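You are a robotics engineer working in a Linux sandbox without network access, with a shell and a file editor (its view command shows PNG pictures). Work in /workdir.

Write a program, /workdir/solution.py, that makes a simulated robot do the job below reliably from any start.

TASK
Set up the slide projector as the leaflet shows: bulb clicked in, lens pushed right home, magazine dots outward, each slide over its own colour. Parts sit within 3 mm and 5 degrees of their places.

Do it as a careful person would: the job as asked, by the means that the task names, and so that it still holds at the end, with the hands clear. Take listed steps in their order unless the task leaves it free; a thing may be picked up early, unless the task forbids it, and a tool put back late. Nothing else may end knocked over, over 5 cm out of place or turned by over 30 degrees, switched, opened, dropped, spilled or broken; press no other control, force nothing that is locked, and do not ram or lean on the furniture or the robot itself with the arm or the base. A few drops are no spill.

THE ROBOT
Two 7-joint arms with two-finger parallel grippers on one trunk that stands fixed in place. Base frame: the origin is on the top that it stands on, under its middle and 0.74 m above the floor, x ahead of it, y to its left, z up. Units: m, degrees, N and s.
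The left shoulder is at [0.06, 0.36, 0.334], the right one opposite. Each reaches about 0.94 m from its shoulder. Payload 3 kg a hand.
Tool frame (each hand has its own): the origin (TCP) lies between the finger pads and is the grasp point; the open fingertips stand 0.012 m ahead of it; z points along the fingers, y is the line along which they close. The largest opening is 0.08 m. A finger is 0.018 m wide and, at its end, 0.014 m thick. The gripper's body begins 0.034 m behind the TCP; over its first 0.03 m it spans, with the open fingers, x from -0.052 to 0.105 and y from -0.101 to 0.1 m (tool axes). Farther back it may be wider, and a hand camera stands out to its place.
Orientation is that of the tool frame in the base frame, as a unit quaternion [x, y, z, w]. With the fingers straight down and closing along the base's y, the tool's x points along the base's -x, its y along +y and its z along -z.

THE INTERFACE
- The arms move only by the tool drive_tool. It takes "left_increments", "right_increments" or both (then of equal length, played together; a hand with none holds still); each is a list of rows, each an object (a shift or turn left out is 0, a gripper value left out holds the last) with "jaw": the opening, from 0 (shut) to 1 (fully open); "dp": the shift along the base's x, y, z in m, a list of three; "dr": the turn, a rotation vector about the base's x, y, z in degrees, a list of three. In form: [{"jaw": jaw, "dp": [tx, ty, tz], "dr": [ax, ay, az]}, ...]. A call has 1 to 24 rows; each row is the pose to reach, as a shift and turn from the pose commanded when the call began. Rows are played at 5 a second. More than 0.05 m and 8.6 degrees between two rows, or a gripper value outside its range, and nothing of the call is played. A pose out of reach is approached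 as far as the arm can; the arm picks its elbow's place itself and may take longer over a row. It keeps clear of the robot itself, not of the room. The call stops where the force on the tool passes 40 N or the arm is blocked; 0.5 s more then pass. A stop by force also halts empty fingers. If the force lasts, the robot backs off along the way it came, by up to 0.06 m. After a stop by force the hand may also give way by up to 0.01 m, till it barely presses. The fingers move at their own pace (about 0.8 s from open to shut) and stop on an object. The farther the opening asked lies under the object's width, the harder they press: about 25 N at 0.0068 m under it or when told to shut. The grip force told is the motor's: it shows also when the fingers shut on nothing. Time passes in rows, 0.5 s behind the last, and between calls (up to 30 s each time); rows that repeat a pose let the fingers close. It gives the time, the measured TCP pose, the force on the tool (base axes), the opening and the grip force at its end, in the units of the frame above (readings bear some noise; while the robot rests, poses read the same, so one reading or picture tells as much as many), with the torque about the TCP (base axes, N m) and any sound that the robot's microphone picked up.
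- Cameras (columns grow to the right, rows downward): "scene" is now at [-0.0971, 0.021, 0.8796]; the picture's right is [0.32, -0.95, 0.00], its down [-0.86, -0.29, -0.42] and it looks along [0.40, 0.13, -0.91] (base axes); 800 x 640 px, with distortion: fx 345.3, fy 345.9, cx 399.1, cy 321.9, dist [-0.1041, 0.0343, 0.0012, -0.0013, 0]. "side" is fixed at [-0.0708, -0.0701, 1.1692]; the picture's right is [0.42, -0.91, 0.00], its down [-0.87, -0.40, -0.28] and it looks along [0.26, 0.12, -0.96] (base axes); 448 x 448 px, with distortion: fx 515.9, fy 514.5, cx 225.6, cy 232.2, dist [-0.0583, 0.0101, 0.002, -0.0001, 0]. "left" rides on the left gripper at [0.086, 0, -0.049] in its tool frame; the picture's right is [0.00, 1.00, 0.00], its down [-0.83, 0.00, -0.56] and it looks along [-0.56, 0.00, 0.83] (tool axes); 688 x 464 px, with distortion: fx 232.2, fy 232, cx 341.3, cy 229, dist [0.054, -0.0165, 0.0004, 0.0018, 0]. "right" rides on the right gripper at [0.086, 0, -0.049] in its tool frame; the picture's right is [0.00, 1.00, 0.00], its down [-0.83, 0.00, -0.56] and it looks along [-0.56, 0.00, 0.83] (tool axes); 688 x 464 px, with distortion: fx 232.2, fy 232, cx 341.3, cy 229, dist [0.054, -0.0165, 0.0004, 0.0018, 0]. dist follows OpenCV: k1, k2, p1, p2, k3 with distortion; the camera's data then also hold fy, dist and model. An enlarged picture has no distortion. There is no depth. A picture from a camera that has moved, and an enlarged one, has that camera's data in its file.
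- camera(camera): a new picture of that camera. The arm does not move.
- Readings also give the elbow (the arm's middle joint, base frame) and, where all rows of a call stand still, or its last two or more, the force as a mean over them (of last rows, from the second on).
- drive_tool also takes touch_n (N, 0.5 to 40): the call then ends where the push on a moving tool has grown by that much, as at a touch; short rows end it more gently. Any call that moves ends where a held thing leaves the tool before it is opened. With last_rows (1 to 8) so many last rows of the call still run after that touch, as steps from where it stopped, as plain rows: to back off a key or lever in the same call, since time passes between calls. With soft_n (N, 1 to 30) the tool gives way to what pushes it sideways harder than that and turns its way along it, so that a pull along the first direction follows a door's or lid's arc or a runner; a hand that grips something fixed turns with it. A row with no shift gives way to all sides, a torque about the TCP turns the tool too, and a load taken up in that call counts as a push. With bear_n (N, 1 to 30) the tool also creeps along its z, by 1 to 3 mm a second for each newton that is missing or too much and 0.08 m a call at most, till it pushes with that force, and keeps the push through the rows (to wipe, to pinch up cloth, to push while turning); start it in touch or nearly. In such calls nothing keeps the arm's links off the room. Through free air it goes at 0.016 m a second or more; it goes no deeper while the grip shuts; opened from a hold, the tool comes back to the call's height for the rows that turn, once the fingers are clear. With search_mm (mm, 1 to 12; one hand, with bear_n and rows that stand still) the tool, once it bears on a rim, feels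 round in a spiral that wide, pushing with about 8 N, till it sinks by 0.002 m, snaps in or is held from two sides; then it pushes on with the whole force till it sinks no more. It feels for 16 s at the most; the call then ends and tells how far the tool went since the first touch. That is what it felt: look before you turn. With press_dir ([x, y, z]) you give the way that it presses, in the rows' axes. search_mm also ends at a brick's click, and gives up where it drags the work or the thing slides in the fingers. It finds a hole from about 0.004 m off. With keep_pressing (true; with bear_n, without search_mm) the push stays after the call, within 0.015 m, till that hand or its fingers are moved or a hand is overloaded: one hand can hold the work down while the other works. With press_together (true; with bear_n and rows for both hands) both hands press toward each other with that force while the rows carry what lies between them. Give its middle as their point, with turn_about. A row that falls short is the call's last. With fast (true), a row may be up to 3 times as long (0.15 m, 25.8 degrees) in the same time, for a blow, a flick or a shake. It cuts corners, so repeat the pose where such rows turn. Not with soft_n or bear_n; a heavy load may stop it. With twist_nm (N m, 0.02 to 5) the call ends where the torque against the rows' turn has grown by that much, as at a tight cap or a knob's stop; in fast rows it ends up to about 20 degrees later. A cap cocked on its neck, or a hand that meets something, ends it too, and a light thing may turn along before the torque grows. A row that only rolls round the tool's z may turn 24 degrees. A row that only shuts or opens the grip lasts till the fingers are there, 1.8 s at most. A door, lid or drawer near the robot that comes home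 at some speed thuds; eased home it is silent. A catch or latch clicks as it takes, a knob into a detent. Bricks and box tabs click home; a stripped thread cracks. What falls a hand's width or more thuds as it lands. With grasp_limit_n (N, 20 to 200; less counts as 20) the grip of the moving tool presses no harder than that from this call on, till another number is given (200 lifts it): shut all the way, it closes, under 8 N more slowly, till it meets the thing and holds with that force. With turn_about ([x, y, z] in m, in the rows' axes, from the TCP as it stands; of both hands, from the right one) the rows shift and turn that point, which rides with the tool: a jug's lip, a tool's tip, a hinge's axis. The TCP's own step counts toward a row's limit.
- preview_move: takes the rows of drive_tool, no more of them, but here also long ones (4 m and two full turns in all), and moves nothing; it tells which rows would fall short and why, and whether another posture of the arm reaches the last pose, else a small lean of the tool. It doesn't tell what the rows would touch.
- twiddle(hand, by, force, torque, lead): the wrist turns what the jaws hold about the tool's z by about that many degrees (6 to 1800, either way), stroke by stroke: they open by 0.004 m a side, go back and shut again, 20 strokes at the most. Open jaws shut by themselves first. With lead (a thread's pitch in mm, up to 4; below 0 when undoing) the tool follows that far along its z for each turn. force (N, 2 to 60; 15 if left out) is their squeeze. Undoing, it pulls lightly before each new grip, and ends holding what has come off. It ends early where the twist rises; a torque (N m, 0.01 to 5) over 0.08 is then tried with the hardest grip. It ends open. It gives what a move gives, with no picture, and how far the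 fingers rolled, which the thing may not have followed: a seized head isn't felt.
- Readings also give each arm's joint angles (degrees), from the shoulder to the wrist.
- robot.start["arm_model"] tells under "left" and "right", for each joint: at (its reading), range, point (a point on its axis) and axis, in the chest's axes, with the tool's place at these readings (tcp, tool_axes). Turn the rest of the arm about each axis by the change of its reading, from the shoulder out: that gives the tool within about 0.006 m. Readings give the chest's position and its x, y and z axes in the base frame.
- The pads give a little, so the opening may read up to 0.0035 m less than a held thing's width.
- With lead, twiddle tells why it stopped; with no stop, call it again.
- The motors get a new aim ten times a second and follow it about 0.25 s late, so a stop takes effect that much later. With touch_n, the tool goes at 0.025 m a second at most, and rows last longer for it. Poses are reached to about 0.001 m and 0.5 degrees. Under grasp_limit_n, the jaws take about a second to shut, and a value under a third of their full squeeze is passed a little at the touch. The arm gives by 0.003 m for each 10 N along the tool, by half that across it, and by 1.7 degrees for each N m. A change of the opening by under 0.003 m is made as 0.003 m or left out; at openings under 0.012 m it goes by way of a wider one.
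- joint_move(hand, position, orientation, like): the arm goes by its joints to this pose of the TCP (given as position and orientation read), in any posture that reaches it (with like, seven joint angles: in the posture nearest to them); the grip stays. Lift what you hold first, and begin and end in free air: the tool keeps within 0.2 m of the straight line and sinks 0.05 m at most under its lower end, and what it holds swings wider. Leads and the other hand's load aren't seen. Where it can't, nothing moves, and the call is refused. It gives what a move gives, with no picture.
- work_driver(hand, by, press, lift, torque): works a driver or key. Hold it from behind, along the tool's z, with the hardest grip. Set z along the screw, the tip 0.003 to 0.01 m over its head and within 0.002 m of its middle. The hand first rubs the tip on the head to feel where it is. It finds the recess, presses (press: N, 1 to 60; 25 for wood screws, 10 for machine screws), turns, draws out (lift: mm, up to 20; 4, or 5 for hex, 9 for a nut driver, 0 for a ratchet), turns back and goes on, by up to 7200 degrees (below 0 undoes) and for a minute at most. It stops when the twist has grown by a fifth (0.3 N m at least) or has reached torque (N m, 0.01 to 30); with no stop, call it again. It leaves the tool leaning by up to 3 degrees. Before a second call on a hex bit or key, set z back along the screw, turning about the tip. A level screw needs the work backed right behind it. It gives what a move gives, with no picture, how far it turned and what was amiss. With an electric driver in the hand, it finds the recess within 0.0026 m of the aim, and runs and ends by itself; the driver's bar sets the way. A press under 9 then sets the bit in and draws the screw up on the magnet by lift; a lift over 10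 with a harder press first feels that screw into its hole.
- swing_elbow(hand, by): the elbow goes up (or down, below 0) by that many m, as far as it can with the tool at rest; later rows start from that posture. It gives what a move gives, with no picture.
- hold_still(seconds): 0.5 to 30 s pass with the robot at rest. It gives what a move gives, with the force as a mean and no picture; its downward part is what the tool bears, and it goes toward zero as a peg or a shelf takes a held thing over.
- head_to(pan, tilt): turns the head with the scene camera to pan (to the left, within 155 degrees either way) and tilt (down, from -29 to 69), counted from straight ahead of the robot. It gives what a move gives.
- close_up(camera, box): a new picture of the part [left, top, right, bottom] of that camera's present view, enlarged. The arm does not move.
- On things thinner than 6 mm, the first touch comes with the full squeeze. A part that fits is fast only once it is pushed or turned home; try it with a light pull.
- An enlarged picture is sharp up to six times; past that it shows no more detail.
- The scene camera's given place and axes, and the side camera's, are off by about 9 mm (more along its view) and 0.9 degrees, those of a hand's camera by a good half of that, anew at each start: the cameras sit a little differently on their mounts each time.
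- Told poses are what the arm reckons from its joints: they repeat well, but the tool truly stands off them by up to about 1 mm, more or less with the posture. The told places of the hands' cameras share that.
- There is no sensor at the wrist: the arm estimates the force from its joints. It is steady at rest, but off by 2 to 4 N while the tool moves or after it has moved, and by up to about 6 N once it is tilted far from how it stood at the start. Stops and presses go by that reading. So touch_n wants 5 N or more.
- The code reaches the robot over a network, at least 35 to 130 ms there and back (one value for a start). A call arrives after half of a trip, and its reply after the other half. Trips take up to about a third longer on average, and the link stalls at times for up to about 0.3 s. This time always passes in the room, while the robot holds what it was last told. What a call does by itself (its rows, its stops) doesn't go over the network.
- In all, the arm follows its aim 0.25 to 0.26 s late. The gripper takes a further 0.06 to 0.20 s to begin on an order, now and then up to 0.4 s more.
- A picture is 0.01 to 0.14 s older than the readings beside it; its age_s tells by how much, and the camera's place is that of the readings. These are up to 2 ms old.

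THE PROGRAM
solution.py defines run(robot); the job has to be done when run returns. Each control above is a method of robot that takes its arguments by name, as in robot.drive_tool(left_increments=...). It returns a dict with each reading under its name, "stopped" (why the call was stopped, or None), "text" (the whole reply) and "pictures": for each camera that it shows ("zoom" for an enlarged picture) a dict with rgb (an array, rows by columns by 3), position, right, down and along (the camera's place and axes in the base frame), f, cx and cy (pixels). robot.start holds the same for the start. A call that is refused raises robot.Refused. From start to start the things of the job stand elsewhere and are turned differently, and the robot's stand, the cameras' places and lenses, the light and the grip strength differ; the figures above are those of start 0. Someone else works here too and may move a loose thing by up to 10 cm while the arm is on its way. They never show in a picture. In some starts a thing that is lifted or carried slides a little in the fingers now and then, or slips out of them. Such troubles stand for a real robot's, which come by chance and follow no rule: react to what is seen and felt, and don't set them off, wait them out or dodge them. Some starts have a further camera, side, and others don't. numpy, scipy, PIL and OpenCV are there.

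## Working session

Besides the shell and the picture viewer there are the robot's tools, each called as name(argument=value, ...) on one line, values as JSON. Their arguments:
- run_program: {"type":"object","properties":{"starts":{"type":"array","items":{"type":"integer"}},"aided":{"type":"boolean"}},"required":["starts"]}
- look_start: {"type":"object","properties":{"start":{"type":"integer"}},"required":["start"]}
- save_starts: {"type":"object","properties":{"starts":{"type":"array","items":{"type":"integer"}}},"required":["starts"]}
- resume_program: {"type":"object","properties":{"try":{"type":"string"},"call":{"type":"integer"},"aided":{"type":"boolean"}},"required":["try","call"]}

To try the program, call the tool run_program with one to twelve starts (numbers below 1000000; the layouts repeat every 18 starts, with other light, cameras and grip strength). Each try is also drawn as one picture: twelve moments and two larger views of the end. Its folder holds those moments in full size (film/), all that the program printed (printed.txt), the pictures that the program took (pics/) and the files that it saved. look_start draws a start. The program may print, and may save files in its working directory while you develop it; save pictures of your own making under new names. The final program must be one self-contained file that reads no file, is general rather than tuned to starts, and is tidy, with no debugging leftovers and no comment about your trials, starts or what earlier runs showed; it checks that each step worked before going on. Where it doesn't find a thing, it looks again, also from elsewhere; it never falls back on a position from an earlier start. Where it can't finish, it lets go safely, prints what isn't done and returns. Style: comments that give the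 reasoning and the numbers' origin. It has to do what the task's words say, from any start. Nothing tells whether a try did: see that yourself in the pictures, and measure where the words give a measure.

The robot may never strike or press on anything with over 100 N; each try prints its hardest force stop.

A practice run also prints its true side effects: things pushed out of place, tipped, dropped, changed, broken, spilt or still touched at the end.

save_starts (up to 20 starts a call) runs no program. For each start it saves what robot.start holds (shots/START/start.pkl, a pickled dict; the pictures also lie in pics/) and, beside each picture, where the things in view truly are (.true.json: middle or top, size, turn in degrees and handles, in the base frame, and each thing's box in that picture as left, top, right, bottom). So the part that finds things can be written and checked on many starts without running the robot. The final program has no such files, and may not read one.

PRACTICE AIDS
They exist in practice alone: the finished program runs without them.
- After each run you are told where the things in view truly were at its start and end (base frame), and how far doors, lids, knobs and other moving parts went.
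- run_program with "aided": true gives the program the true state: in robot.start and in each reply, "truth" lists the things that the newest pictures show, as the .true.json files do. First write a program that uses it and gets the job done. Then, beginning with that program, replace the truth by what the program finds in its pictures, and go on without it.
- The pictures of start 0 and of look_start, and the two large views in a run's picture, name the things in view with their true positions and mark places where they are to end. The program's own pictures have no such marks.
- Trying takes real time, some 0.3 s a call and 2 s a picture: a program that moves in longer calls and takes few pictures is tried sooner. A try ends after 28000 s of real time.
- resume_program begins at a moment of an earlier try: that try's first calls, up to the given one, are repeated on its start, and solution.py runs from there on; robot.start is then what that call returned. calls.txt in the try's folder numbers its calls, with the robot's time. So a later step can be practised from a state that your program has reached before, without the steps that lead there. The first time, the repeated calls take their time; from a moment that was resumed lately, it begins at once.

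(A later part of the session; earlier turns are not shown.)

```bash
cd /workdir; cat src/plan.py; cat src/head.py
```

```text
# ---------------------------------------------------------------- choosing hands, grips and postures
Visit = namedtuple("Visit", "cost poses angles choice")  # the tool's way, the posture to begin in, what was chosen
NOWHERE = Visit(np.inf, None, None, None)
PARK = np.array([20, -35, -62, 135, -25, 65, -40.0])  # out to the side, where the arm hides little of the table
HOVER = 0.075  # from this far back, the hand's camera has a part in the middle of its picture
CLEAR = 0.05  # from this far back, the open fingers are clear of what they held
# For a change of grip: from hand to hand, by way of the table, and the same for a plate, which then lies flat.
HANDOVER_COST, RELAY_COST, FLAT_COST = 6.0, 11.0, 45.0
CELL = 0.02
GRID = np.stack(np.meshgrid(np.arange(-0.1, 0.9, CELL), np.arange(-0.8, 0.81, CELL), 0.0, indexing="ij"), -1)[:, :, 0]
UPRIGHT = np.array([turn("z", heading) @ turn("y", 180) for heading in range(0, 360, 15)])  # the fingers straight down


def sampled(poses, step=0.012):
    return [poses[0]] + [between(a, b, s) for a, b in zip(poses, poses[1:])
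                         for s in np.linspace(0, 1, int(apart(a, b)[0] / step) + 2)[1:]]


def and_off(poses):
    """A way to where the hand lets go, with the room that it then needs to draw back."""
    return [*poses, poses[-1] @ shift(z=-CLEAR), poses[-1]]


class Planner:
    """Knows where the things are, and finds ways for the hands among them."""

    def __init__(self, rig):
        self.rig = rig
        self.kit, self.steps = make_kit()
        self.walls = room_boxes((0, -0.6), (0.645, 0.6))  # about a small table, until the true one has been seen
        self.unseen = []  # boxes that stand for things not yet found
        self.racks = {}  # for each slide or glass, the stretch of rack that it was found in
        self.area = self.table = None  # two corners of the table, and which points of the grid lie on it
        self.doubt = np.ones(GRID.shape[:2])  # how likely each of those points is to hide something
        self.bare = np.zeros((0, 2))  # points of the table with nothing near them
        self.failures = []  # (hand, tool pose) where something didn't work
        self.dead_ends = []  # places where no hand had room to take a part
        self.snags = []  # tool poses on the way to which a finger met something

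    def frame(self, part):
        if part.holder is None:
            return SAME
        return self.rig.tool(part.holder) if part.holder in OTHER else self.where(part.holder)

    def where(self, part):
        return self.frame(part) @ part.T

    def note(self, part, T, holder):
        """The part is now at T, with this holder."""
        part.holder = holder
        part.T = squared(inv(self.frame(part)) @ T)
        # The pads keep a plate, and the axis of a round part that is held across, in the plane midway between them.
        if part.edge_on():
            tilt = np.cross(part.T[:3, 0], Y) * np.sign(part.T[1, 0])
        elif holder in OTHER and len(part.rolls) > 1 and abs(part.T[1, 2]) < 0.5:
            tilt = np.cross(Y, part.T[:3, 2]) * part.T[1, 2]
        else:
            return
        part.T = pose(part.T[:3, 3] * [1, 0, 1], Rotation.from_rotvec(tilt).as_matrix() @ part.T[:3, :3])

    def known(self):
        """The things whose place is known."""
        def located(part):
            return part.T is not None and (not isinstance(part.holder, Part) or located(part.holder))
        return [part for part in self.kit.values() if located(part)]

    def inset(self, place):
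        """How far within the table's edges a place lies."""
        return min(*(place[:2] - self.area[0]), *(self.area[1] - place[:2]))

    def load(self, hand):
        return [part for part in self.steps if part.holder == hand]

    def hull(self, hand):
        """The hand's boxes with those of its load."""
        return hand_boxes(self.rig.width(hand)) + [b for part in self.load(hand) for b in placed(part.T, part.boxes)]

    def boxes(self, without=()):
        standing = [part for part in self.known() if part.holder not in OTHER and part not in without]
        return (self.walls + self.unseen + list(self.racks.values())
                + [b for part in standing for b in placed(self.where(part), part.boxes)])

    def space(self, hand, without=(), other_angles=PARK):
        return Space(hand, self.boxes(without), other_angles, self.hull(OTHER[hand]))

    def best_visit(self, space, ways, hull, limit=np.inf):
        """The cheapest of these ways (cost, tool poses, choice) that the hand has room for."""
        if not ways:
            return NOWHERE
        clear = []
        gaps = space.tool_gaps(np.array([poses[-1] for _, poses, _ in ways]), hull)
        for (cost, poses, choice), gap, low in zip(ways, gaps[:2].min(0), gaps[2]):
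            if gap > 0.001 and low > 0.0005 and cost < limit:
                gap = space.tool_gaps(np.array(sampled(poses)), hull)[:2].min()
                for hand, T in self.failures:
                    distance, angle = apart(T, poses[-1])
                    cost += 4 * (hand == space.hand and distance < 0.015) * max(1 - angle / 40, 0)
                clear.append((cost + narrowness(gap, 0.001, 0.012), poses, choice))
        cost, index, angles = space.best_posture([way[:2] for way in clear], hull, self.rig.angles(space.hand), limit)
        return NOWHERE if index is None else Visit(cost, clear[index][1], angles, clear[index][2])

    def pick_visit(self, space, part, T, grip, limit=np.inf):
        """How a hand takes the part if it lies at T; the choice is (the tool in the part's frame, the opening)."""
        def snags(tool):
            return sum(apart(tool, snag)[0] < 0.012 and abs(tool[:3, 1] @ snag[:3, 1]) > 0.9 for snag in self.snags)

        tools = [T @ roll @ grip.T for roll in part.rolls if (T @ roll @ grip.T)[2, 2] < -0.3]
        best = NOWHERE
        # Where a finger has met something, a narrow opening may still get by.
        for play, cost, dread in ((0.016, 0.0, 12), (0.007, 1.5, 5)):
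            opening = min(grip.width + play, 0.08)
            ways = [(dread * snags(tool), [tool @ shift(z=-HOVER), tool], inv(T) @ tool) for tool in tools]
            visit = self.best_visit(space, ways, hand_boxes(opening), min(limit, best.cost) - cost)
            if visit.poses:
                best = visit._replace(cost=visit.cost + cost, choice=(visit.choice, opening))
        return best

    def entry_poses(self, part, landing, held):
        """The tool's way into the seat, for a part held at this pose."""
        last = part.seat @ landing @ inv(held)
        return [self.where(part.home) @ mm(*offset) @ last for offset in [*part.entry, O]]

    def seat_visit(self, hand, part, held, width, limit=np.inf):
        """How this hand puts the part in; the choice is the landing."""
        ways = []
        for cost, landing in part.landings:
            poses = self.entry_poses(part, landing, held)
            # A camera that ends up lower than the seat can't look into it.
            below = (self.where(part.home) @ part.seat)[2, 3] > apply(poses[-1], HAND_EYE)[2]
            ways.append((cost + 2.5 * below, and_off(poses), landing))
        return self.best_visit(self.space(hand, [part]), ways, hand_boxes(width + part.play), limit)

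    @staticmethod
    def second_grips(part, held, width, grip):
        """Where a second hand has room for this grip beside the first: (cost, the tool in the part's frame)."""
        tools = np.array([held @ roll @ grip.T for roll in part.rolls])
        tools = tools[tools[:, 2, 2] < 0.45]  # the wrists need room too, so the hands come from well apart
        if not len(tools):
            return []
        boxes, halves = stacked(hand_boxes(min(grip.width + 0.012, 0.08)))
        first = stacked(hand_boxes(width + 0.008))
        gaps = np.min([box_gap(tools[:, None] @ shift(z=-back) @ boxes, halves, *first) for back in (0, 0.02, 0.05)], 0)
        return [(narrowness(gap, 0.003, 0.012) + 2 * max(T[2, 2], 0), inv(held) @ T)
                for gap, T in zip(gaps, tools) if gap > 0.003]

    def onward(self, hand, part, grip, changes, known, limit=np.inf):
        """What it costs to get the part from this grip into its seat, with so many changes of grip at most."""
        key = hand, id(grip)
        if key not in known:
            known[key] = self.seat_visit(hand, part, inv(grip.T), grip.width).cost if part.seats_with(grip) else np.inf
        best = known[key]
        if changes and part.rests_with(grip):
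            return min(best, RELAY_COST)
        for second in part.grips if changes else ():
            cost = HANDOVER_COST + second.cost
            if cost < min(best, limit):
                if (id(grip), id(second)) not in known:
                    room = self.second_grips(part, inv(grip.T), grip.width, second)
                    known[id(grip), id(second)] = min([c for c, _ in room], default=np.inf)
                cost += known[id(grip), id(second)]
            if cost < min(best, limit):
                best = min(best, cost + self.onward(OTHER[hand], part, second, changes - 1, known, min(best, limit) - cost))
        return best

    def odd_grips(self, space, part):
        """Spare grips on a round part or a plate, moved at random to where there is more room.

        They may be askew by 10 degrees, since the closing fingers turn the part straight.
        """
        T, found, plate = self.where(part), [], isinstance(part, Plate)
        most = [0.007, 0, 0, 0, 0, np.radians(8)] if plate else [0.002, 0, 0.002, *np.radians([6, 6, 10])]
        for grip in part.spare if plate or len(part.rolls) > 1 else ():
            hull = hand_boxes(min(grip.width + 0.007, 0.08))
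            holds = np.array([roll @ grip.T for roll in part.rolls])
            gaps = space.tool_gaps(T @ holds, hull).min(0)
            for hold in holds[np.argsort(-gaps)[:2]] if gaps.max() > -0.008 else ():
                errors = CHANCE.uniform(-1, 1, (60, 6)) * most
                tries = hold @ np.array([twist(error) for error in errors])
                gaps = space.tool_gaps(T @ tries, hull).min(0)
                found.append((gaps.max(), Grip(tries[np.argmax(gaps)], grip.width, grip.cost + 1)))
        return [grip for gap, grip in sorted(found, key=lambda entry: -entry[0])[:24] if gap > 0.001]

    def plan_pick(self, part, without=(), aside=False):
        """The cheapest way to take a part, to put it in or just aside: (cost, hand, grip, visit)."""
        best, known, picks = (np.inf, None, None, None), {}, {}
        spaces = {hand: self.space(hand, [part, *without]) for hand in OTHER}
        for changes, some in [*itertools.product(range(4), (part.grips, part.spare)), (1, None)]:
            if some is None:
                some = self.odd_grips(spaces["left"], part) if best[0] > RELAY_COST + 7 else []
            for grip, hand in itertools.product(sorted(some, key=lambda grip: grip.cost), OTHER):
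                # No seat costs less than one, and that much is always to come.
                rest = 1 + changes * HANDOVER_COST if not part.rests_with(grip) else (
                    RELAY_COST if changes else 1 if some is part.grips else np.inf)
                least = grip.cost + (0 if aside else rest)
                if least + 0.5 >= best[0]:
                    continue
                room = best[0] - least
                if (hand, id(grip)) not in picks:
                    picks[hand, id(grip)] = self.pick_visit(spaces[hand], part, self.where(part), grip, room)
                visit = picks[hand, id(grip)]
                cost = grip.cost + visit.cost
                if visit.cost < room:
                    cost += 0 if aside else min(self.onward(hand, part, grip, changes, known, best[0] - cost), FLAT_COST)
                    if cost < best[0]:
                        best = (cost, hand, grip, visit)
        return best

    def ways_out(self, space, part):
        """The shifts along the table that are open to a part, each with a cost for the lack of room at its end."""
        T, (boxes, halves), moves = self.where(part), stacked(part.boxes), []
        if self.racks and box_gap((T @ boxes)[None], halves, *stacked(self.racks.values()))[0] < -0.008:
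            return []  # it would take the rack along
        # On the table it comes to lie flat; on top of something it stays as it is, and may scrape over that.
        aloft = corners(placed(T, part.boxes))[:, 2].min() > 0.045
        resting, scrape = (T, 0.004) if aloft else (part.levelled(T, isinstance(part, Plate)), 0.001)
        holds = np.array([resting @ roll @ grip.T for grip in part.grips + part.spare for roll in part.rolls])
        holds = holds[holds[:, 2, 2] < holds[:, 2, 2].min() + (0.25 if aloft else 0.1)]
        for heading, length in itertools.product(UPRIGHT[:, :3, 0], (0.012, 0.03, 0.06, 0.09, 0.13, 0.18)):
            move = shift(*heading * length)
            line, end = np.array(sampled([T, move @ T], 0.006))[:, None] @ boxes, (move @ T)[:2, 3]
            gaps = np.minimum(box_gap(line, halves, *space.room),
                              ball_box_gap(FRAME_BALLS[None, :, :3], FRAME_BALLS[:, 3], line, halves))
            if gaps.min() > min(gaps[0], 0.002) - scrape and self.inset(end) > 0.03:
                lack = np.clip(0.012 - space.tool_gaps(move @ holds, hand_boxes(0.066))[:2].min(0), 0, 0.05)
                littered = np.linalg.norm(self.bare - end, axis=1).min(initial=0.06)
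                # Where no bare wood was seen, it might shove something along.
                distances = np.linalg.norm(GRID[:, :, None, :2] - line[:, 0, :2, 3], axis=-1) - halves.max()
                swept = self.doubt[(distances.min(-1) < 0.01) & (distances[..., 0] > 0.025)].sum()
                tried = sum(np.linalg.norm(place - end) < 0.035 for place in self.dead_ends)
                cramped = 500 * (lack.min() + lack.mean()) + 10 * (lack.min() > 0.008)
                moves.append((5 * length + cramped + 30 * littered + swept / 2 + 6 * tried, move))
        return moves

    def plan_drag(self, part):
        """How shut fingertips draw a part out of a tight place: (hand, visit). The choice is the part's shift."""
        hull, spaces = hand_boxes(0), {hand: self.space(hand, [part]) for hand in OTHER}
        # The fingertips, or their lowest edge if the hand leans, bear on the upper face.
        body, half = placed(self.where(part), part.boxes)[0]
        up = np.eye(3)[np.argmax(np.abs(body[2, :3]))] * np.sign(body[2, :3])
        spots = [np.array(spot) for spot in itertools.product((-0.8, 0, 0.8), repeat=3) if np.dot(spot, up) == 0]
        tips = [((lean / 30) ** 2 + (side / 15) ** 2,
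                 turn("y", lean) @ turn("x", side) @ mm(9 * np.sign(lean), -14 * np.sign(side), -12))
                for lean in (0, 12, -12, 25, -25, 40) for side in (0, 12, -12, 22, -22)]
        costs = np.repeat([2 * np.linalg.norm(spot) + cost for spot in spots for cost, _ in tips], len(UPRIGHT))
        tools = np.vstack([shift(*apply(body, half * (spot + up))) @ UPRIGHT @ tip for spot in spots for _, tip in tips])

        def cramped(*poses):
            gaps = np.min([spaces["left"].tool_gaps(some, hull)[:2] for some in poses], (0, 1))
            return np.array([narrowness(gap, 0.001, 0.012) for gap in gaps])

        costs += cramped(tools, tools @ shift(z=-HOVER))
        costs, tools = (some[np.argsort(costs)[:min(np.isfinite(costs).sum(), 400)]] for some in (costs, tools))
        ways = [(cost + more, tool, move) for cost, move in self.ways_out(spaces["left"], part)
                for more, tool in zip(costs + cramped(move @ tools, between(SAME, move, 0.5) @ tools), tools)]
        # Neighbours in this list are much alike, so chance mixes them.
        ways = [(cost, [tool @ shift(z=-HOVER), tool, *and_off([between(tool, move @ tool, 0.5), move @ tool])], move)
                for cost, tool, move in sorted(ways, key=lambda way: way[0] + CHANCE.uniform(0, 3))[:80]]
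        return min(((hand, self.best_visit(spaces[hand], ways, hull)) for hand in OTHER), key=lambda entry: entry[1].cost)

    @staticmethod
    def restings(part):
        """How a held part may be put down, best first: with the hand above it and clear of the table, and not tilted."""
        def option(stance, same, tilt):
            tool = stance @ same @ inv(part.T) @ turn("y", tilt)
            tool = shift(z=-corners(placed(tool @ part.T @ inv(same), part.boxes))[:, 2].min()) @ tool
            low = corners(placed(tool, hand_boxes(part.grip.width))).min(0)[2]
            cost = tool[2, 2] + 3 * (tool[2, 2] > -0.3) + 10 * (low < 0.001) + abs(tilt) / 10
            return cost + (stance is not part.stances[0]) / 2, tool @ part.T

        options = [min((option(stance, same, tilt) for same in (*part.rolls, *part.alike)), key=lambda option: option[0])
                   for stance in part.stances for tilt in (0, 15, -15, 30, -30, 50, -50)]
        return [T for _, T in sorted(options, key=lambda option: option[0])]

    def plan_rest(self, part):
        """Where the hand puts its load down so that it can be taken anew; the choice is the part's pose there."""
        hand, restings = part.holder, self.restings(part)
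        takers = sorted(((grip.cost + self.seat_visit(taker, part, inv(grip.T), grip.width).cost, taker, grip)
                         for taker in OTHER for grip in part.grips), key=lambda entry: entry[0])
        spaces = {taker: self.space(taker, [part]) for taker in OTHER}
        best, count = NOWHERE, 0
        boxes, halves = stacked(part.boxes)
        for tried, place in enumerate(CHANCE.permutation(self.bare)[:400]):
            if tried % 60 == 59 and not count:
                restings.pop(0)
            T = shift(*place) @ turn("z", CHANCE.uniform(0, 360)) @ restings[0]
            if box_gap((T @ boxes)[None], halves, *spaces[hand].room)[0] < 0.04:
                continue
            tool = T @ inv(part.T)
            visit = self.best_visit(spaces[hand], [(0.0, and_off([shift(z=0.06) @ tool, tool]), T)],
                                    hand_boxes(min(part.grip.width + 0.01, 0.08)), min(best.cost, 8))
            if visit.poses:
                rest, count = 30, count + 1  # any place is better than none
                for cost, taker, grip in takers:
                    limit = min(rest, best.cost - visit.cost) - cost
                    rest = min(rest, cost + self.pick_visit(spaces[taker], part, T, grip, limit).cost) if limit > 0.5 else rest
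                best = min(best, visit._replace(cost=visit.cost + rest), key=lambda visit: visit.cost)
                if best.cost < takers[0][0] + 2 + count / 5:
                    break
        return best

    def plan_handover(self, part):
        """Where the two hands meet: (cost, the taker's grip, the giver's visit, the taker's visit)."""
        giver, taker = part.holder, OTHER[part.holder]
        options, known = [], {}
        for changes in range(3):
            for grip in part.grips if not options else ():
                room = self.second_grips(part, part.T, part.grip.width, grip)
                rest = grip.cost + self.onward(taker, part, grip, changes, known) if room else np.inf
                options += [(cost + rest, grip, T) for cost, T in room if rest < np.inf]
        best = (np.inf, None, None, None)
        for cost, grip, T in sorted(options, key=lambda option: option[0])[:30]:
            if cost + 3 > best[0]:
                break
            # The hands come from their own sides, and mostly from above, to a place in front of the robot.
            second = part.T @ T
            across = unit(Z - second[:3, 2])
            ahead = unit(np.cross(across, Z + second[:3, 2] + 0.01 * X))
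            meeting = inv(pose(part.T[:3, 3], np.column_stack([ahead, across, np.cross(ahead, across)])))
            ways = []
            for place, heading, pitch in itertools.product(((0.33, 0, 0.24), (0.4, 0, 0.33)), (0, 35, -35), (20, -15, -50)):
                tool = pose(place) @ turn("z", heading) @ turn("y", pitch) @ turn("x" if giver == "left" else "y", 180) @ meeting
                ways.append((strain(postures(taker, tool @ second, 10)).min(initial=np.inf), and_off([tool]), None))
            give = self.best_visit(self.space(giver), ways, self.hull(giver), best[0] - cost)
            if give.poses:
                tool, opening = give.poses[0] @ second, min(grip.width + 0.012, 0.08)
                take = self.best_visit(self.space(taker, (), give.angles), [(0.0, [tool @ shift(z=-HOVER), tool], (T, opening))],
                                       hand_boxes(opening))
                if cost + give.cost + take.cost / 2 < best[0]:
                    best = (cost + give.cost + take.cost / 2, grip, give, take)
        return best
"""Sets up the slide projector: bulb, condenser, heat filter, cover, lens, magazine, and then the five slides.

The head's camera finds the things by their colours, and a hand's camera then fits an edge model to each before
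it is taken, while it is held, and once it is in. Hands, grips and postures are chosen by what they cost among
boxes that stand for the things; a part goes from hand to hand, or by way of the table, if no one grip will do.
Every contact is made under a force limit. When a step fails, the job looks at everything anew and goes on from
what it finds.

Lengths are in m, angles in degrees and poses are 4 x 4 matrices; only the sizes of things are written in mm.
"""
import itertools
import re
from collections import namedtuple

import cv2
import numpy as np
from scipy import ndimage
from scipy.spatial import ConvexHull
from scipy.spatial.transform import Rotation

CHANCE = np.random.default_rng(0)  # for searches that are to go another way when they are repeated
```

```bash
cd /workdir; cat src/scout.py
```

```text
# ---------------------------------------------------------------- getting about, and keeping track of the things
Sighting = namedtuple("Sighting", "T found share")  # a fitted pose, the share of its edges found, the share in view
SIDES = np.array([Z] + [apply(turn("z", heading) @ turn("y", tilt), Z) for tilt in (25, 45, 62) for heading in range(0, 360, 36)])
COLUMNS = [part for foot in FOOT.values() for part in placed(pose(foot), [box(-60, 60, -60, 60, 0, 400)])]
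# How far off a pose found by colours may be, and how far to seek edges: big things are placed less well by
# them, the lens may lie on its cradle or half off it, and what has fallen may lean on anything.
ROUGH = {"leaflet": ([0.015, 0.015, 0.001, 0.1, 0.1, 3], 0.03), "projector": ([0.006, 0.006, 0.001, 0.2, 0.2, 3], 0.014),
         "lens": ([0.006, 0.006, 0.004, 5, 5, 6], 0.01), "level": ([0.004, 0.004, 0.001, 0.5, 0.5, 6], 0.006),
         "fallen": ([0.005, 0.005, 0.01, 10, 10, 8], 0.01), "toppled": ([0.012, 0.012, 0.002, 2, 2, 10], 0.02)}
DECKS = (0.05, 0.078, 0.128)  # what falls on the projector may land on its base, the magazine or the cover


def moved_solids(T, solids):
    return [np.column_stack([n, planes[:, 3] - n @ T[:3, 3]]) for planes in solids for n in [planes[:, :3] @ T[:3, :3].T]]


def facing(shot, T):
    """From -1 to 1, how squarely a picture shows the front of a plate at T."""
    return unit(shot.eye - T[:3, 3]) @ T[:3, 0]


def shows(part, sighting, rough=False):
    """Whether a fit is a true one. Chance does more with few edges; far off, fewer of the true ones are found."""
    least = max(part.least - 0.1, 0.33) if rough else part.least
    return sighting.share > 0.15 and sighting.found > least + 0.15 * (1 - sighting.share)


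def evidence(shot, part, sighting):
    """How much speaks for a fit: the edges that it finds, less one and a half times those that it misses."""
    return max(sighting.found - 0.6, 0) * sighting.share * part.shape.seen_from(apply(inv(sighting.T), shot.eye))[-1].sum()


def worth(colours, look, sighting):
    """How well a fit suits a picture in its edges and in the colours of this shape."""
    match = colours.match(look, sighting.T[None])[0]
    return (match > 0.2) * (match * sighting.found) ** 2 * min(sighting.share, 0.75)


def worth_whole(colours, part, look, sighting):
    """The same among stances. A plate has to account for all of its colour thereabouts; else more edges tell more."""
    if isinstance(part, Plate):
        return worth(colours, look, sighting) * colours.explained(look.key[0], corners(placed(sighting.T, part.boxes))) ** 2
    return worth(colours, look, sighting) * part.shape.seen_from(apply(inv(sighting.T), colours.shot.eye))[-1].mean()


class Scout(Planner):
    def __init__(self, rig):
        super().__init__(rig)
        self.misses = 0  # the looks in a row that were in vain

    def travel(self, hand, goal):
        rig = self.rig
        way = self.space(hand, (), rig.angles(OTHER[hand])).route(rig.angles(hand), goal, self.hull(hand))
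        if way is None:
            raise Setback(f"the {hand} arm finds no way")
        for corner in way:
            rig.swing(hand, corner)

    def park(self, hand):
        if np.abs(self.rig.angles(hand) - PARK).max() > 15:
            self.travel(hand, PARK)

    def park_both(self):
        """One arm may have to make way for the other."""
        try:
            self.park("left")
        except Setback:
            self.park("right")
            self.park("left")
        self.park("right")

    def visit(self, hand, visit, opening=None):
        """Go to where a visit begins. It counts as a failure until it has been seen through."""
        rig = self.rig
        self.failures.append((hand, visit.poses[-1]))
        if opening and opening < rig.width(hand):
            rig.jaws(hand, opening)
        self.travel(hand, visit.angles)
        if opening and opening > rig.width(hand) + 0.002:
            rig.jaws(hand, opening)
        if len(visit.poses) > 1 and not rig.can_reach(hand, visit.poses[1:]):
            raise Hitch(f"the {hand} arm would come too near the robot")

    def screens(self, here, part=None, within=0.3):
        """The solids of the other things about this point, which may hide a part there."""
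        solids = [solid for other in self.known() if other is not part for T in [self.where(other)]
                  if np.linalg.norm(T[:3, 3] - here) < within for solid in moved_solids(T, other.shape.solids)]
        return solids + box_solids([self.racks[part]] if part in self.racks and part.level and part.holder is None else [])

    def measure(self, shot, part, spread, reach, axes=None, blur=0.00025, seeds=range(6)):
        """Fit a part to a picture. The search goes by chance and may end on the wrong edges, so the best try counts."""
        T = part.levelled(part.T) if part.level and part.holder is None else self.where(part)
        screens = self.screens(T[:3, 3], part)
        return max((Sighting(*fit(part.shape, T, [shot], spread, reach, screens, axes, blur, seed)) for seed in seeds),
                   key=lambda sighting: sighting.found)

    def climb(self, shot, part, starts, spread, reach, blur, value, rounds, axes=None):
        """The fit of most value from several starts; the better ones are tried again and again from near by."""
        rng, before = np.random.default_rng(0), part.T

        def fitted(T):
            self.note(part, T, part.holder)
            sighting = self.measure(shot, part, spread, reach, axes, blur, rng.integers(1000, size=1))
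            return value(sighting), sighting

        def jolted(T):
            about = pose(T[:3, 3]) if axes is None else axes
            return about @ twist(rng.normal(size=6) * np.append(spread[:3], np.radians(spread[3:]))) @ inv(about) @ T

        chains = [fitted(T) for T in starts]
        for _ in range(rounds):
            chains.sort(key=lambda chain: -chain[0])
            chains = [max(chain, fitted(jolted(chain[1].T)), key=lambda chain: chain[0])
                      for chain in chains[:len(chains) // 2 + 2] if chain[0] >= 0.25 * chains[0][0]]
        part.T = before
        return max(chains, key=lambda chain: chain[0], default=(0.0, Sighting(None, 0.0, 0.0)))

    def picture(self, camera, part, margin=0.0):
        self.rig.rest()
        return self.rig.shot(camera, corners([(T, half + margin) for T, half in placed(self.where(part), part.boxes)]))

    def view(self, points, normal, distance, part=None):
        """Bring an empty hand to where its camera has a free view of these points, which face along the normal.

        The other arm makes way, unless it holds the part that is looked at.
        """
        target = points.mean(0)
        holder = part.holder if part and part.holder in OTHER else None
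        robot = COLUMNS + (placed(self.rig.tool(holder), HAND_BOXES) if holder else [])
        screens = self.screens(target, part, 0.5) + box_solids(robot)
        slant = np.abs(SIDES @ self.where(part)[:3, 0]) if isinstance(part, Plate) else 1  # edge-on, a plate shows too little
        cameras = []
        for side in SIDES[(SIDES @ normal > 0.25) & (slant > 0.35)]:
            eye, right = target + distance * side, unit(np.cross(side, [0.01, 1, 0]))
            # After looks that were in vain, other sides get their chance.
            cost = 15 * hidden(points, eye, screens).mean() + 3 * (1 - side @ normal) + CHANCE.uniform(0, min(self.misses / 2, 2))
            camera = pose(eye, np.column_stack([right, np.cross(right, side), -side]))
            cameras += [(cost, camera @ turn("z", roll)) for roll in range(0, 360, 45)]
        cameras = sorted(cameras, key=lambda entry: entry[0])[:140]
        hull = [(T, half + 0.015) for T, half in hand_boxes(0.08)]
        best = NOWHERE
        for hand in OTHER:
            if not self.load(hand):
                ways = [(cost, [camera @ inv(self.rig.mount[hand])], hand) for cost, camera in cameras]
                space = self.space(hand, (), self.rig.angles(holder) if holder else PARK)
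                best = min(best, self.best_visit(space, ways, hull, best.cost), key=lambda visit: visit.cost)
        if best.poses is None:
            raise Setback("no hand gets a view")
        if not holder:
            self.park(OTHER[best.choice])
        self.visit(best.choice, best, 0.08)
        self.failures.pop()
        return best.choice

    def refine(self, hand, part):
        """Measure a thing with this hand's camera. Gives whether it is about where it was thought to be."""
        spread = ([0.001, 0.001, 0.001, 1.5, 1.5, 1.5] if part.holder and part.fast else
                  [0.006, 0.006, 0.0007, 0.3, 0.3, 4] if part.level else
                  [0.002, 0.002, 0.002, 2, 2, 2] if part.sure else [0.005, 0.005, 0.006, 5, 5, 5])
        shot = self.picture(hand, part, 0.012)
        sighting = self.measure(shot, part, spread, 0.012)

        def near(starts, spread, reach, rounds):
            return self.climb(shot, part, starts, spread, reach, 0.00025, lambda sighting: sighting.found, rounds)[1]

        if sighting.share and sighting.found < part.least + 0.15:
            # So wide a search may end on the wrong one of two edges that lie close together.
            closer = near([sighting.T] * 4, np.divide(spread, 3), 0.004, 4)
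            sighting = closer if closer.found > sighting.found + 0.1 else sighting
        if part.holder is None and not part.level:
            twins = [near([sighting.T @ twin] * 3, [0.002, 0.002, 0.002, 2, 2, 2], 0.005, 0) for twin in part.twins]
            sighting = max([sighting, *twins], key=lambda sighting: evidence(shot, part, sighting))
            # A picture tells depth and tilt least well. What seems to lie nearly flat on the table does so.
            for flat in [part.levelled(sighting.T, index) for index in range(1, len(part.stances))]:
                if np.all(np.less(apart(flat, sighting.T), (0.006, 6))):
                    held = near([flat] * 3, [0.003, 0.003, 0.0001, 0.1, 0.1, 2], 0.005, 2)
                    sighting = held if held.found > sighting.found - 0.1 else sighting
        good = shows(part, sighting) and not (isinstance(part, Plate) and self.mistaken(Colours(shot), part, sighting.T))
        if good:
            self.note(part, sighting.T, part.holder)
            part.sure = True
        self.misses = 0 if good else self.misses + 1
        return good

    def mistaken(self, colours, plate, T):
        """Whether the plate that shows at T is clearly another one; their edges are alike."""
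        match = {other: colours.match(other.shape, T[None])[0] for other in self.steps
                 if isinstance(other, Plate) and other.home is plate.home}
        return max(match.values()) > max(2 * match[plate], 0.2)

    def find(self, hand, part):
        """Measure a thing that this hand looks at. If it isn't there, look round: it may have been moved."""
        # A fallen plate may be turned any way, which its colours tell better than its edges.
        fallen = isinstance(part, Plate) and part.holder is None and not (part.level or part.sure)
        if not fallen and self.refine(hand, part):
            return
        before = self.where(part)
        place, last = before[:3, 3], before if part.sure or part.level or part.last is None else part.last
        for reach in (0.035, 0.13) if fallen else (0.13,):
            part.last, part.holder, part.T, part.sure = before, None, None, False
            colours = Colours(self.rig.shot(hand, place + SIGNS * [reach + 0.02, reach + 0.02, 0.03]))
            if self.recognise(part, colours, np.clip([place[:2] - reach, place[:2] + reach], *self.area)):
                if part.name.endswith("slide") and not part.level:
                    self.find_top(colours.shot, part)
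                if self.refine(hand, part):
                    return
        part.last = last  # a guess that didn't hold tells nothing of where it may be
        part.decoys.append(place)
        raise Setback(f"the {part.name} isn't where it was")

    def inspect(self, part):
        """Measure a thing with a hand that is free: from above, and a plate toward its face."""
        T = self.where(part)
        points = corners(placed(T, part.boxes))
        face = T[:3, 0] * (1 if T[2, 0] > 0 else -1) * isinstance(part, Plate)
        hand = self.view(points[points[:, 2] >= np.median(points[:, 2])] + 0.002 * Z, unit(Z + face),
                         0.17 + np.ptp(points, axis=0).max() / 2, part)
        self.find(hand, part)

    def find_top(self, shot, slide):
        """A slide's picture is wider than high, with a sun in its upper half. A fallen slide is to stand like the others."""
        y, z = np.meshgrid(*[np.arange(-21.75, 22, 0.5)] * 2)
        T = self.where(slide)
        points = apply(T, np.dstack([np.full_like(y, 1.5 * np.sign(facing(shot, T))), y, z]) / 1000)
        if abs(facing(shot, T)) < 0.2 or shot.sees(points.reshape(-1, 3), self.screens(T[:3, 3], slide)).mean() < 0.85:
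            return
        face = shot.sample(shot.channels, shot.project(points))
        unlike = np.linalg.norm(face - np.median(face[np.maximum(abs(y), abs(z)) > 19], 0), axis=-1)
        # Of the four strips at this distance from the middle, those above and below the picture show the mount's colour.
        strips = [unlike[(abs(way * a - np.mean(WINDOW)) < 1.5) & (abs(b) < 9)].mean()
                  for a, b in ((y, z), (z, y)) for way in (1, -1)]
        if np.argmin(strips) < 2:
            slide.T, y, z = slide.T @ turn("x", 90), z, -y
        window = (abs(y) < WINDOW[0] - 1) & (abs(z) < WINDOW[1] - 1)
        # The sun, 4 mm across, is the one spot that is brighter and warmer than all that lies round it.
        light = ndimage.gaussian_filter(face @ [1, 0.5, 0], 1)
        ring = abs(np.hypot(*np.mgrid[-7:8, -7:8]) - 6.5) < 0.5
        spot = light - ndimage.maximum_filter(np.where(window, light, light.min()), footprint=ring)
        if z[window][np.argmax(spot[window])] < 0:
            slide.T = slide.T @ turn("x", 180)

    def places(self, stances, area):
        """Each stance with the area in which to seek it, on the table and on top of the projector."""
        places, projector = [(stance, area) for stance in stances], self.kit["projector"]
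        if projector.T is not None:
            deck = corners(placed(projector.T, projector.boxes))[:, :2]
            places += [(shift(z=level) @ stance, (np.maximum(deck.min(0), area[0]), np.minimum(deck.max(0), area[1])))
                       for stance in stances for level in DECKS]
        return places

    def mates(self, part):
        """Slides, and glasses, stand face to face in their racks: the poses of those that share this one's rack."""
        return [other.T for other in self.known() if isinstance(part, Plate) and isinstance(other, Plate)
                and other.holder is None and other.level and other.home is part.home]

    def seek_standing(self, part, colours, area):
        """The best fit in a thing's usual stance, or None if it is no true one."""
        mates = self.mates(part)

        def in_row(sighting):
            return any((np.abs(apply(inv(T), sighting.T[:3, 3])) < [0.16, 0.012, 0.01]).all() for T in mates)

        self.blot_out(colours, self.known())
        guesses = colours.candidates(part.shape, part.stances[0], area)
        for mate in mates:
            beside = np.array([mate @ mm(k * part.pitch) for k in (-1, 1)])
            guesses += zip(colours.match(part.shape, beside), beside)
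        part.level = part.name != "lens"
        value, best = self.climb(colours.shot, part, part.likeliest(guesses, 6), *ROUGH.get(part.name, ROUGH["level"]), 0.0006,
                                 lambda sighting: worth(colours, part.shape, sighting) * (3 if in_row(sighting) else 1), 5)
        # Standing in line with its mates makes up for faint edges, such as those of the condenser, which mirrors the wood.
        good = value > 0 and best.share > (0.6 if part.home else 0.15) and shows(
            part, best._replace(found=best.found + 0.06 * in_row(best)), rough=True)
        return best if good else None

    def seek_fallen(self, part, colours, area, look):
        """The best fit in any stance, on top of another thing too, by the colours of this shape: (worth, sighting)."""
        shot, plate, (boxes, halves) = colours.shot, isinstance(part, Plate), stacked(part.boxes)
        # It has to rest on something, and can't lie beside the table, in it, or right through a plate.
        table = [box(-1000, 1000, -1000, 1000, -100, 0)]
        plates = [other for other in self.known() if isinstance(other, Plate)]
        ground = stacked(table + self.boxes())
        thin = stacked(table + [placed(self.where(other), other.boxes)[0] for other in plates])

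        def value(sighting):
            merit, front = worth_whole(colours, part, look, sighting), abs(facing(shot, sighting.T))
            if plate and front < 0.15:
                return 0.0  # any two lines would pass for a plate that is seen edge-on
            if self.inset(sighting.T[:3, 3]) < -0.02:
                return 0.0
            if plate and front > 0.6 and not self.mistaken(colours, part, sighting.T):
                # From the front, its edges suffice.
                merit = max(merit, (sighting.found * min(sighting.share / 0.8, 1) - 0.55) / 2)
            there, doubt = (sighting.T @ boxes)[None], 0.005 + 0.015 * apart(shot.pose, sighting.T)[0] ** 2  # of the depth
            return merit * (box_gap(there, halves, *ground)[0] < doubt + 0.002 and box_gap(there, halves, *thin)[0] > -doubt)

        alike = ("leaflet",) if look is part.shape else ("leaflet", "projector")  # these share its colours
        self.blot_out(colours, plates + [other for other in self.known() if other.name in alike])
        guesses = part.likeliest([guess for place in self.places(part.stances + part.leans, area)
                                  for guess in colours.candidates(look, *place)], 16)
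        flat = []
        if plate:
            guesses += [part.last @ turn("x", swing) for swing in (0, 20, -20, 45)]
            flat = part.likeliest([guess for place in self.places(part.stances[1:], area)
                                   for guess in colours.outlines(look, *place)], 4)
        if part.name.endswith("slide"):
            guesses += [T @ turn("x", 90) for T in guesses]  # the colours don't tell which way its window lies
        if part.home in self.known():
            guesses += [self.where(part.home) @ part.seat @ jam for jam in part.jams]
        part.level, rough = False, ROUGH["fallen" if look is part.shape else "toppled"]
        return max(self.climb(shot, part, flat, *ROUGH["level"], 0.0005, value, 2),
                   self.climb(shot, part, flat * 2 + guesses, *rough, 0.0005, value, 12), key=lambda chain: chain[0])

    def recognise(self, part, colours, area):
        """Whether a missing thing shows in a picture; it gets the pose in which it shows best."""
        best, level = self.seek_standing(part, colours, area), part.name != "lens"
        # What has been seen before may have fallen since. So many poses need a closer fit.
        bar = 1.3 * worth_whole(colours, part, part.shape, best) if best else 0
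        for look in part.looks if part.home and part.last is not None else ():
            value, other = self.seek_fallen(part, colours, area, look)
            if value > bar and shows(part, other) and other.share > 0.4:
                bar, best, level = value, other, False
        if best:
            self.settle(part, best.T, level)
        return best is not None

    def blot_out(self, colours, parts):
        colours.uncover()
        for part in parts:
            colours.cover(placed(self.where(part), part.boxes), 0.008 if part.name == "leaflet" else 0.002)

    def search(self, shot):
        """Look in a picture for the things that are missing."""
        colours = Colours(shot)
        if self.table is None:
            self.area = colours.table()
            self.table = ((GRID[..., :2] > self.area[0]) & (GRID[..., :2] < self.area[1])).all(-1)
            self.walls = room_boxes(*self.area)
        for part in self.kit.values():
            if part.T is None:
                self.recognise(part, colours, self.area)
        # Where bare wood shows from near enough, nothing is likely to lie.
        self.blot_out(colours, self.known())
        points = GRID.reshape(-1, 3)
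        clear = shot.sees(points) & (np.linalg.norm(points - shot.eye, axis=1) < shot.f / 600)
        plain = shot.sample(cv2.blur(np.float32(colours.plain()), (21, 21)), shot.project(GRID)) * clear.reshape(self.table.shape)
        self.doubt *= np.where(plain > 0.7, 0.1, 1)
        return plain > 0.99

    def settle(self, part, T, level):
        """Note where a thing was found. Of the poses that look alike, keep that nearest to how it stood before."""
        part.level = level and part.grip is None  # what has been dropped may only seem to stand as usual
        if isinstance(part, Plate) and part.level:
            self.racks[part] = placed(shift(z=-T[2, 3]) @ T, [box(-23, 23, -30, 30, 0, 20)])[0]
        before = turn("z", -90) if part.last is None else part.last
        part.T = min((T @ same for same in part.alike), key=lambda T: apart(T, before)[1])

    def lose(self, part):
        part.last, part.holder, part.T, part.sure = self.where(part), None, None, False

    def confirm(self, shot, part):
        """See from the head whether a thing is still there. What a hand has measured is truer, so that is kept."""
        spread, reach = ROUGH["leaflet" if part.name == "leaflet" else "level"]
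        sighting = self.measure(shot, part, spread, reach, blur=0.0006, seeds=range(3))
        distance, angle = apart(sighting.T, self.where(part))
        if sighting.share < (0.15 if part.name == "projector" else 0.55) or (
                shows(part, sighting, rough=True) and distance < reach + 0.002 and angle < 8):
            return
        if part.holder is None:
            self.lose(part)
        else:
            part.sure = False

    def survey(self):
        """See where all the things are: from the head, and then with the hands where it can't see."""
        self.park_both()
        shot = self.rig.overview()
        for part in self.kit.values():
            if part in self.known() and part.holder not in OTHER:
                self.confirm(shot, part)
        self.doubt[:] = 1
        self.unseen = []
        plain = self.search(shot)
        roomy = ndimage.distance_transform_edt(plain & self.table) * CELL >= 0.06
        self.bare = GRID[roomy & ndimage.binary_erosion(self.table, iterations=5)][:, :2]
        for count in range(12):
            # The lamp block is only in the way, and may stay unfound.
            missing = [part for part in self.kit.values() if part.T is None and (count < 2 or part.name != "lamp block")]
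            if not missing:
                return
            self.look_out(missing[0])
        for part in missing:
            part.decoys = []
        if any(part.T is None for part in missing):
            raise Setback(f"the {missing[0].name} isn't to be seen")

    def look_out(self, part):
        """Take a hand's camera to where this thing most likely is.

        That is where no bare wood was seen, and near where it was, near its mates, or else near the projector.
        """
        def near(T, width):
            return np.exp(-(np.linalg.norm(GRID[..., :2] - T[:2, 3], axis=-1) / width) ** 2)

        frames, halves = stacked(self.boxes() + FRAME_BOXES + COLUMNS)
        taken = ball_box_gap((GRID + [0, 0, 0.014]).reshape(-1, 1, 3), np.zeros(1), frames[None], halves) < 0.005
        projector = self.kit["projector"].T
        likely = 0.02 * near(shift(0.25) if projector is None else projector, 0.4) + sum(near(T, 0.06) for T in self.mates(part))
        if part.last is not None:
            likely = likely / 3 + near(part.last, 0.13)
        weight = self.doubt * self.table * likely * np.where(taken.reshape(likely.shape), 0.3 * (part.last is not None), 1)
        centre = GRID[np.unravel_index(np.argmax(ndimage.gaussian_filter(weight, 2.5)), weight.shape)]
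        about = np.linalg.norm(GRID - centre, axis=-1) < 0.11
        points = GRID[about & (weight >= 0.3 * weight[about].max())] + [0, 0, 0.03]
        self.doubt[about] *= 0.3
        # Keep above whatever hasn't been found.
        tallest = max(corners(other.boxes)[:, 2].max() + 0.03 for other in self.kit.values() if other.T is None)
        self.unseen = [box(0, 900, -800, 800, 0, tallest * 1000)]
        try:
            hand = self.view(points, Z, 0.2 + tallest)
            shot = self.rig.shot(hand, points.mean(0) + SIGNS * [0.13, 0.13, 0])
        except Setback:
            return
        finally:
            self.unseen = []
        self.search(shot)
        self.misses = self.misses + 1 if part.T is None else 0
```

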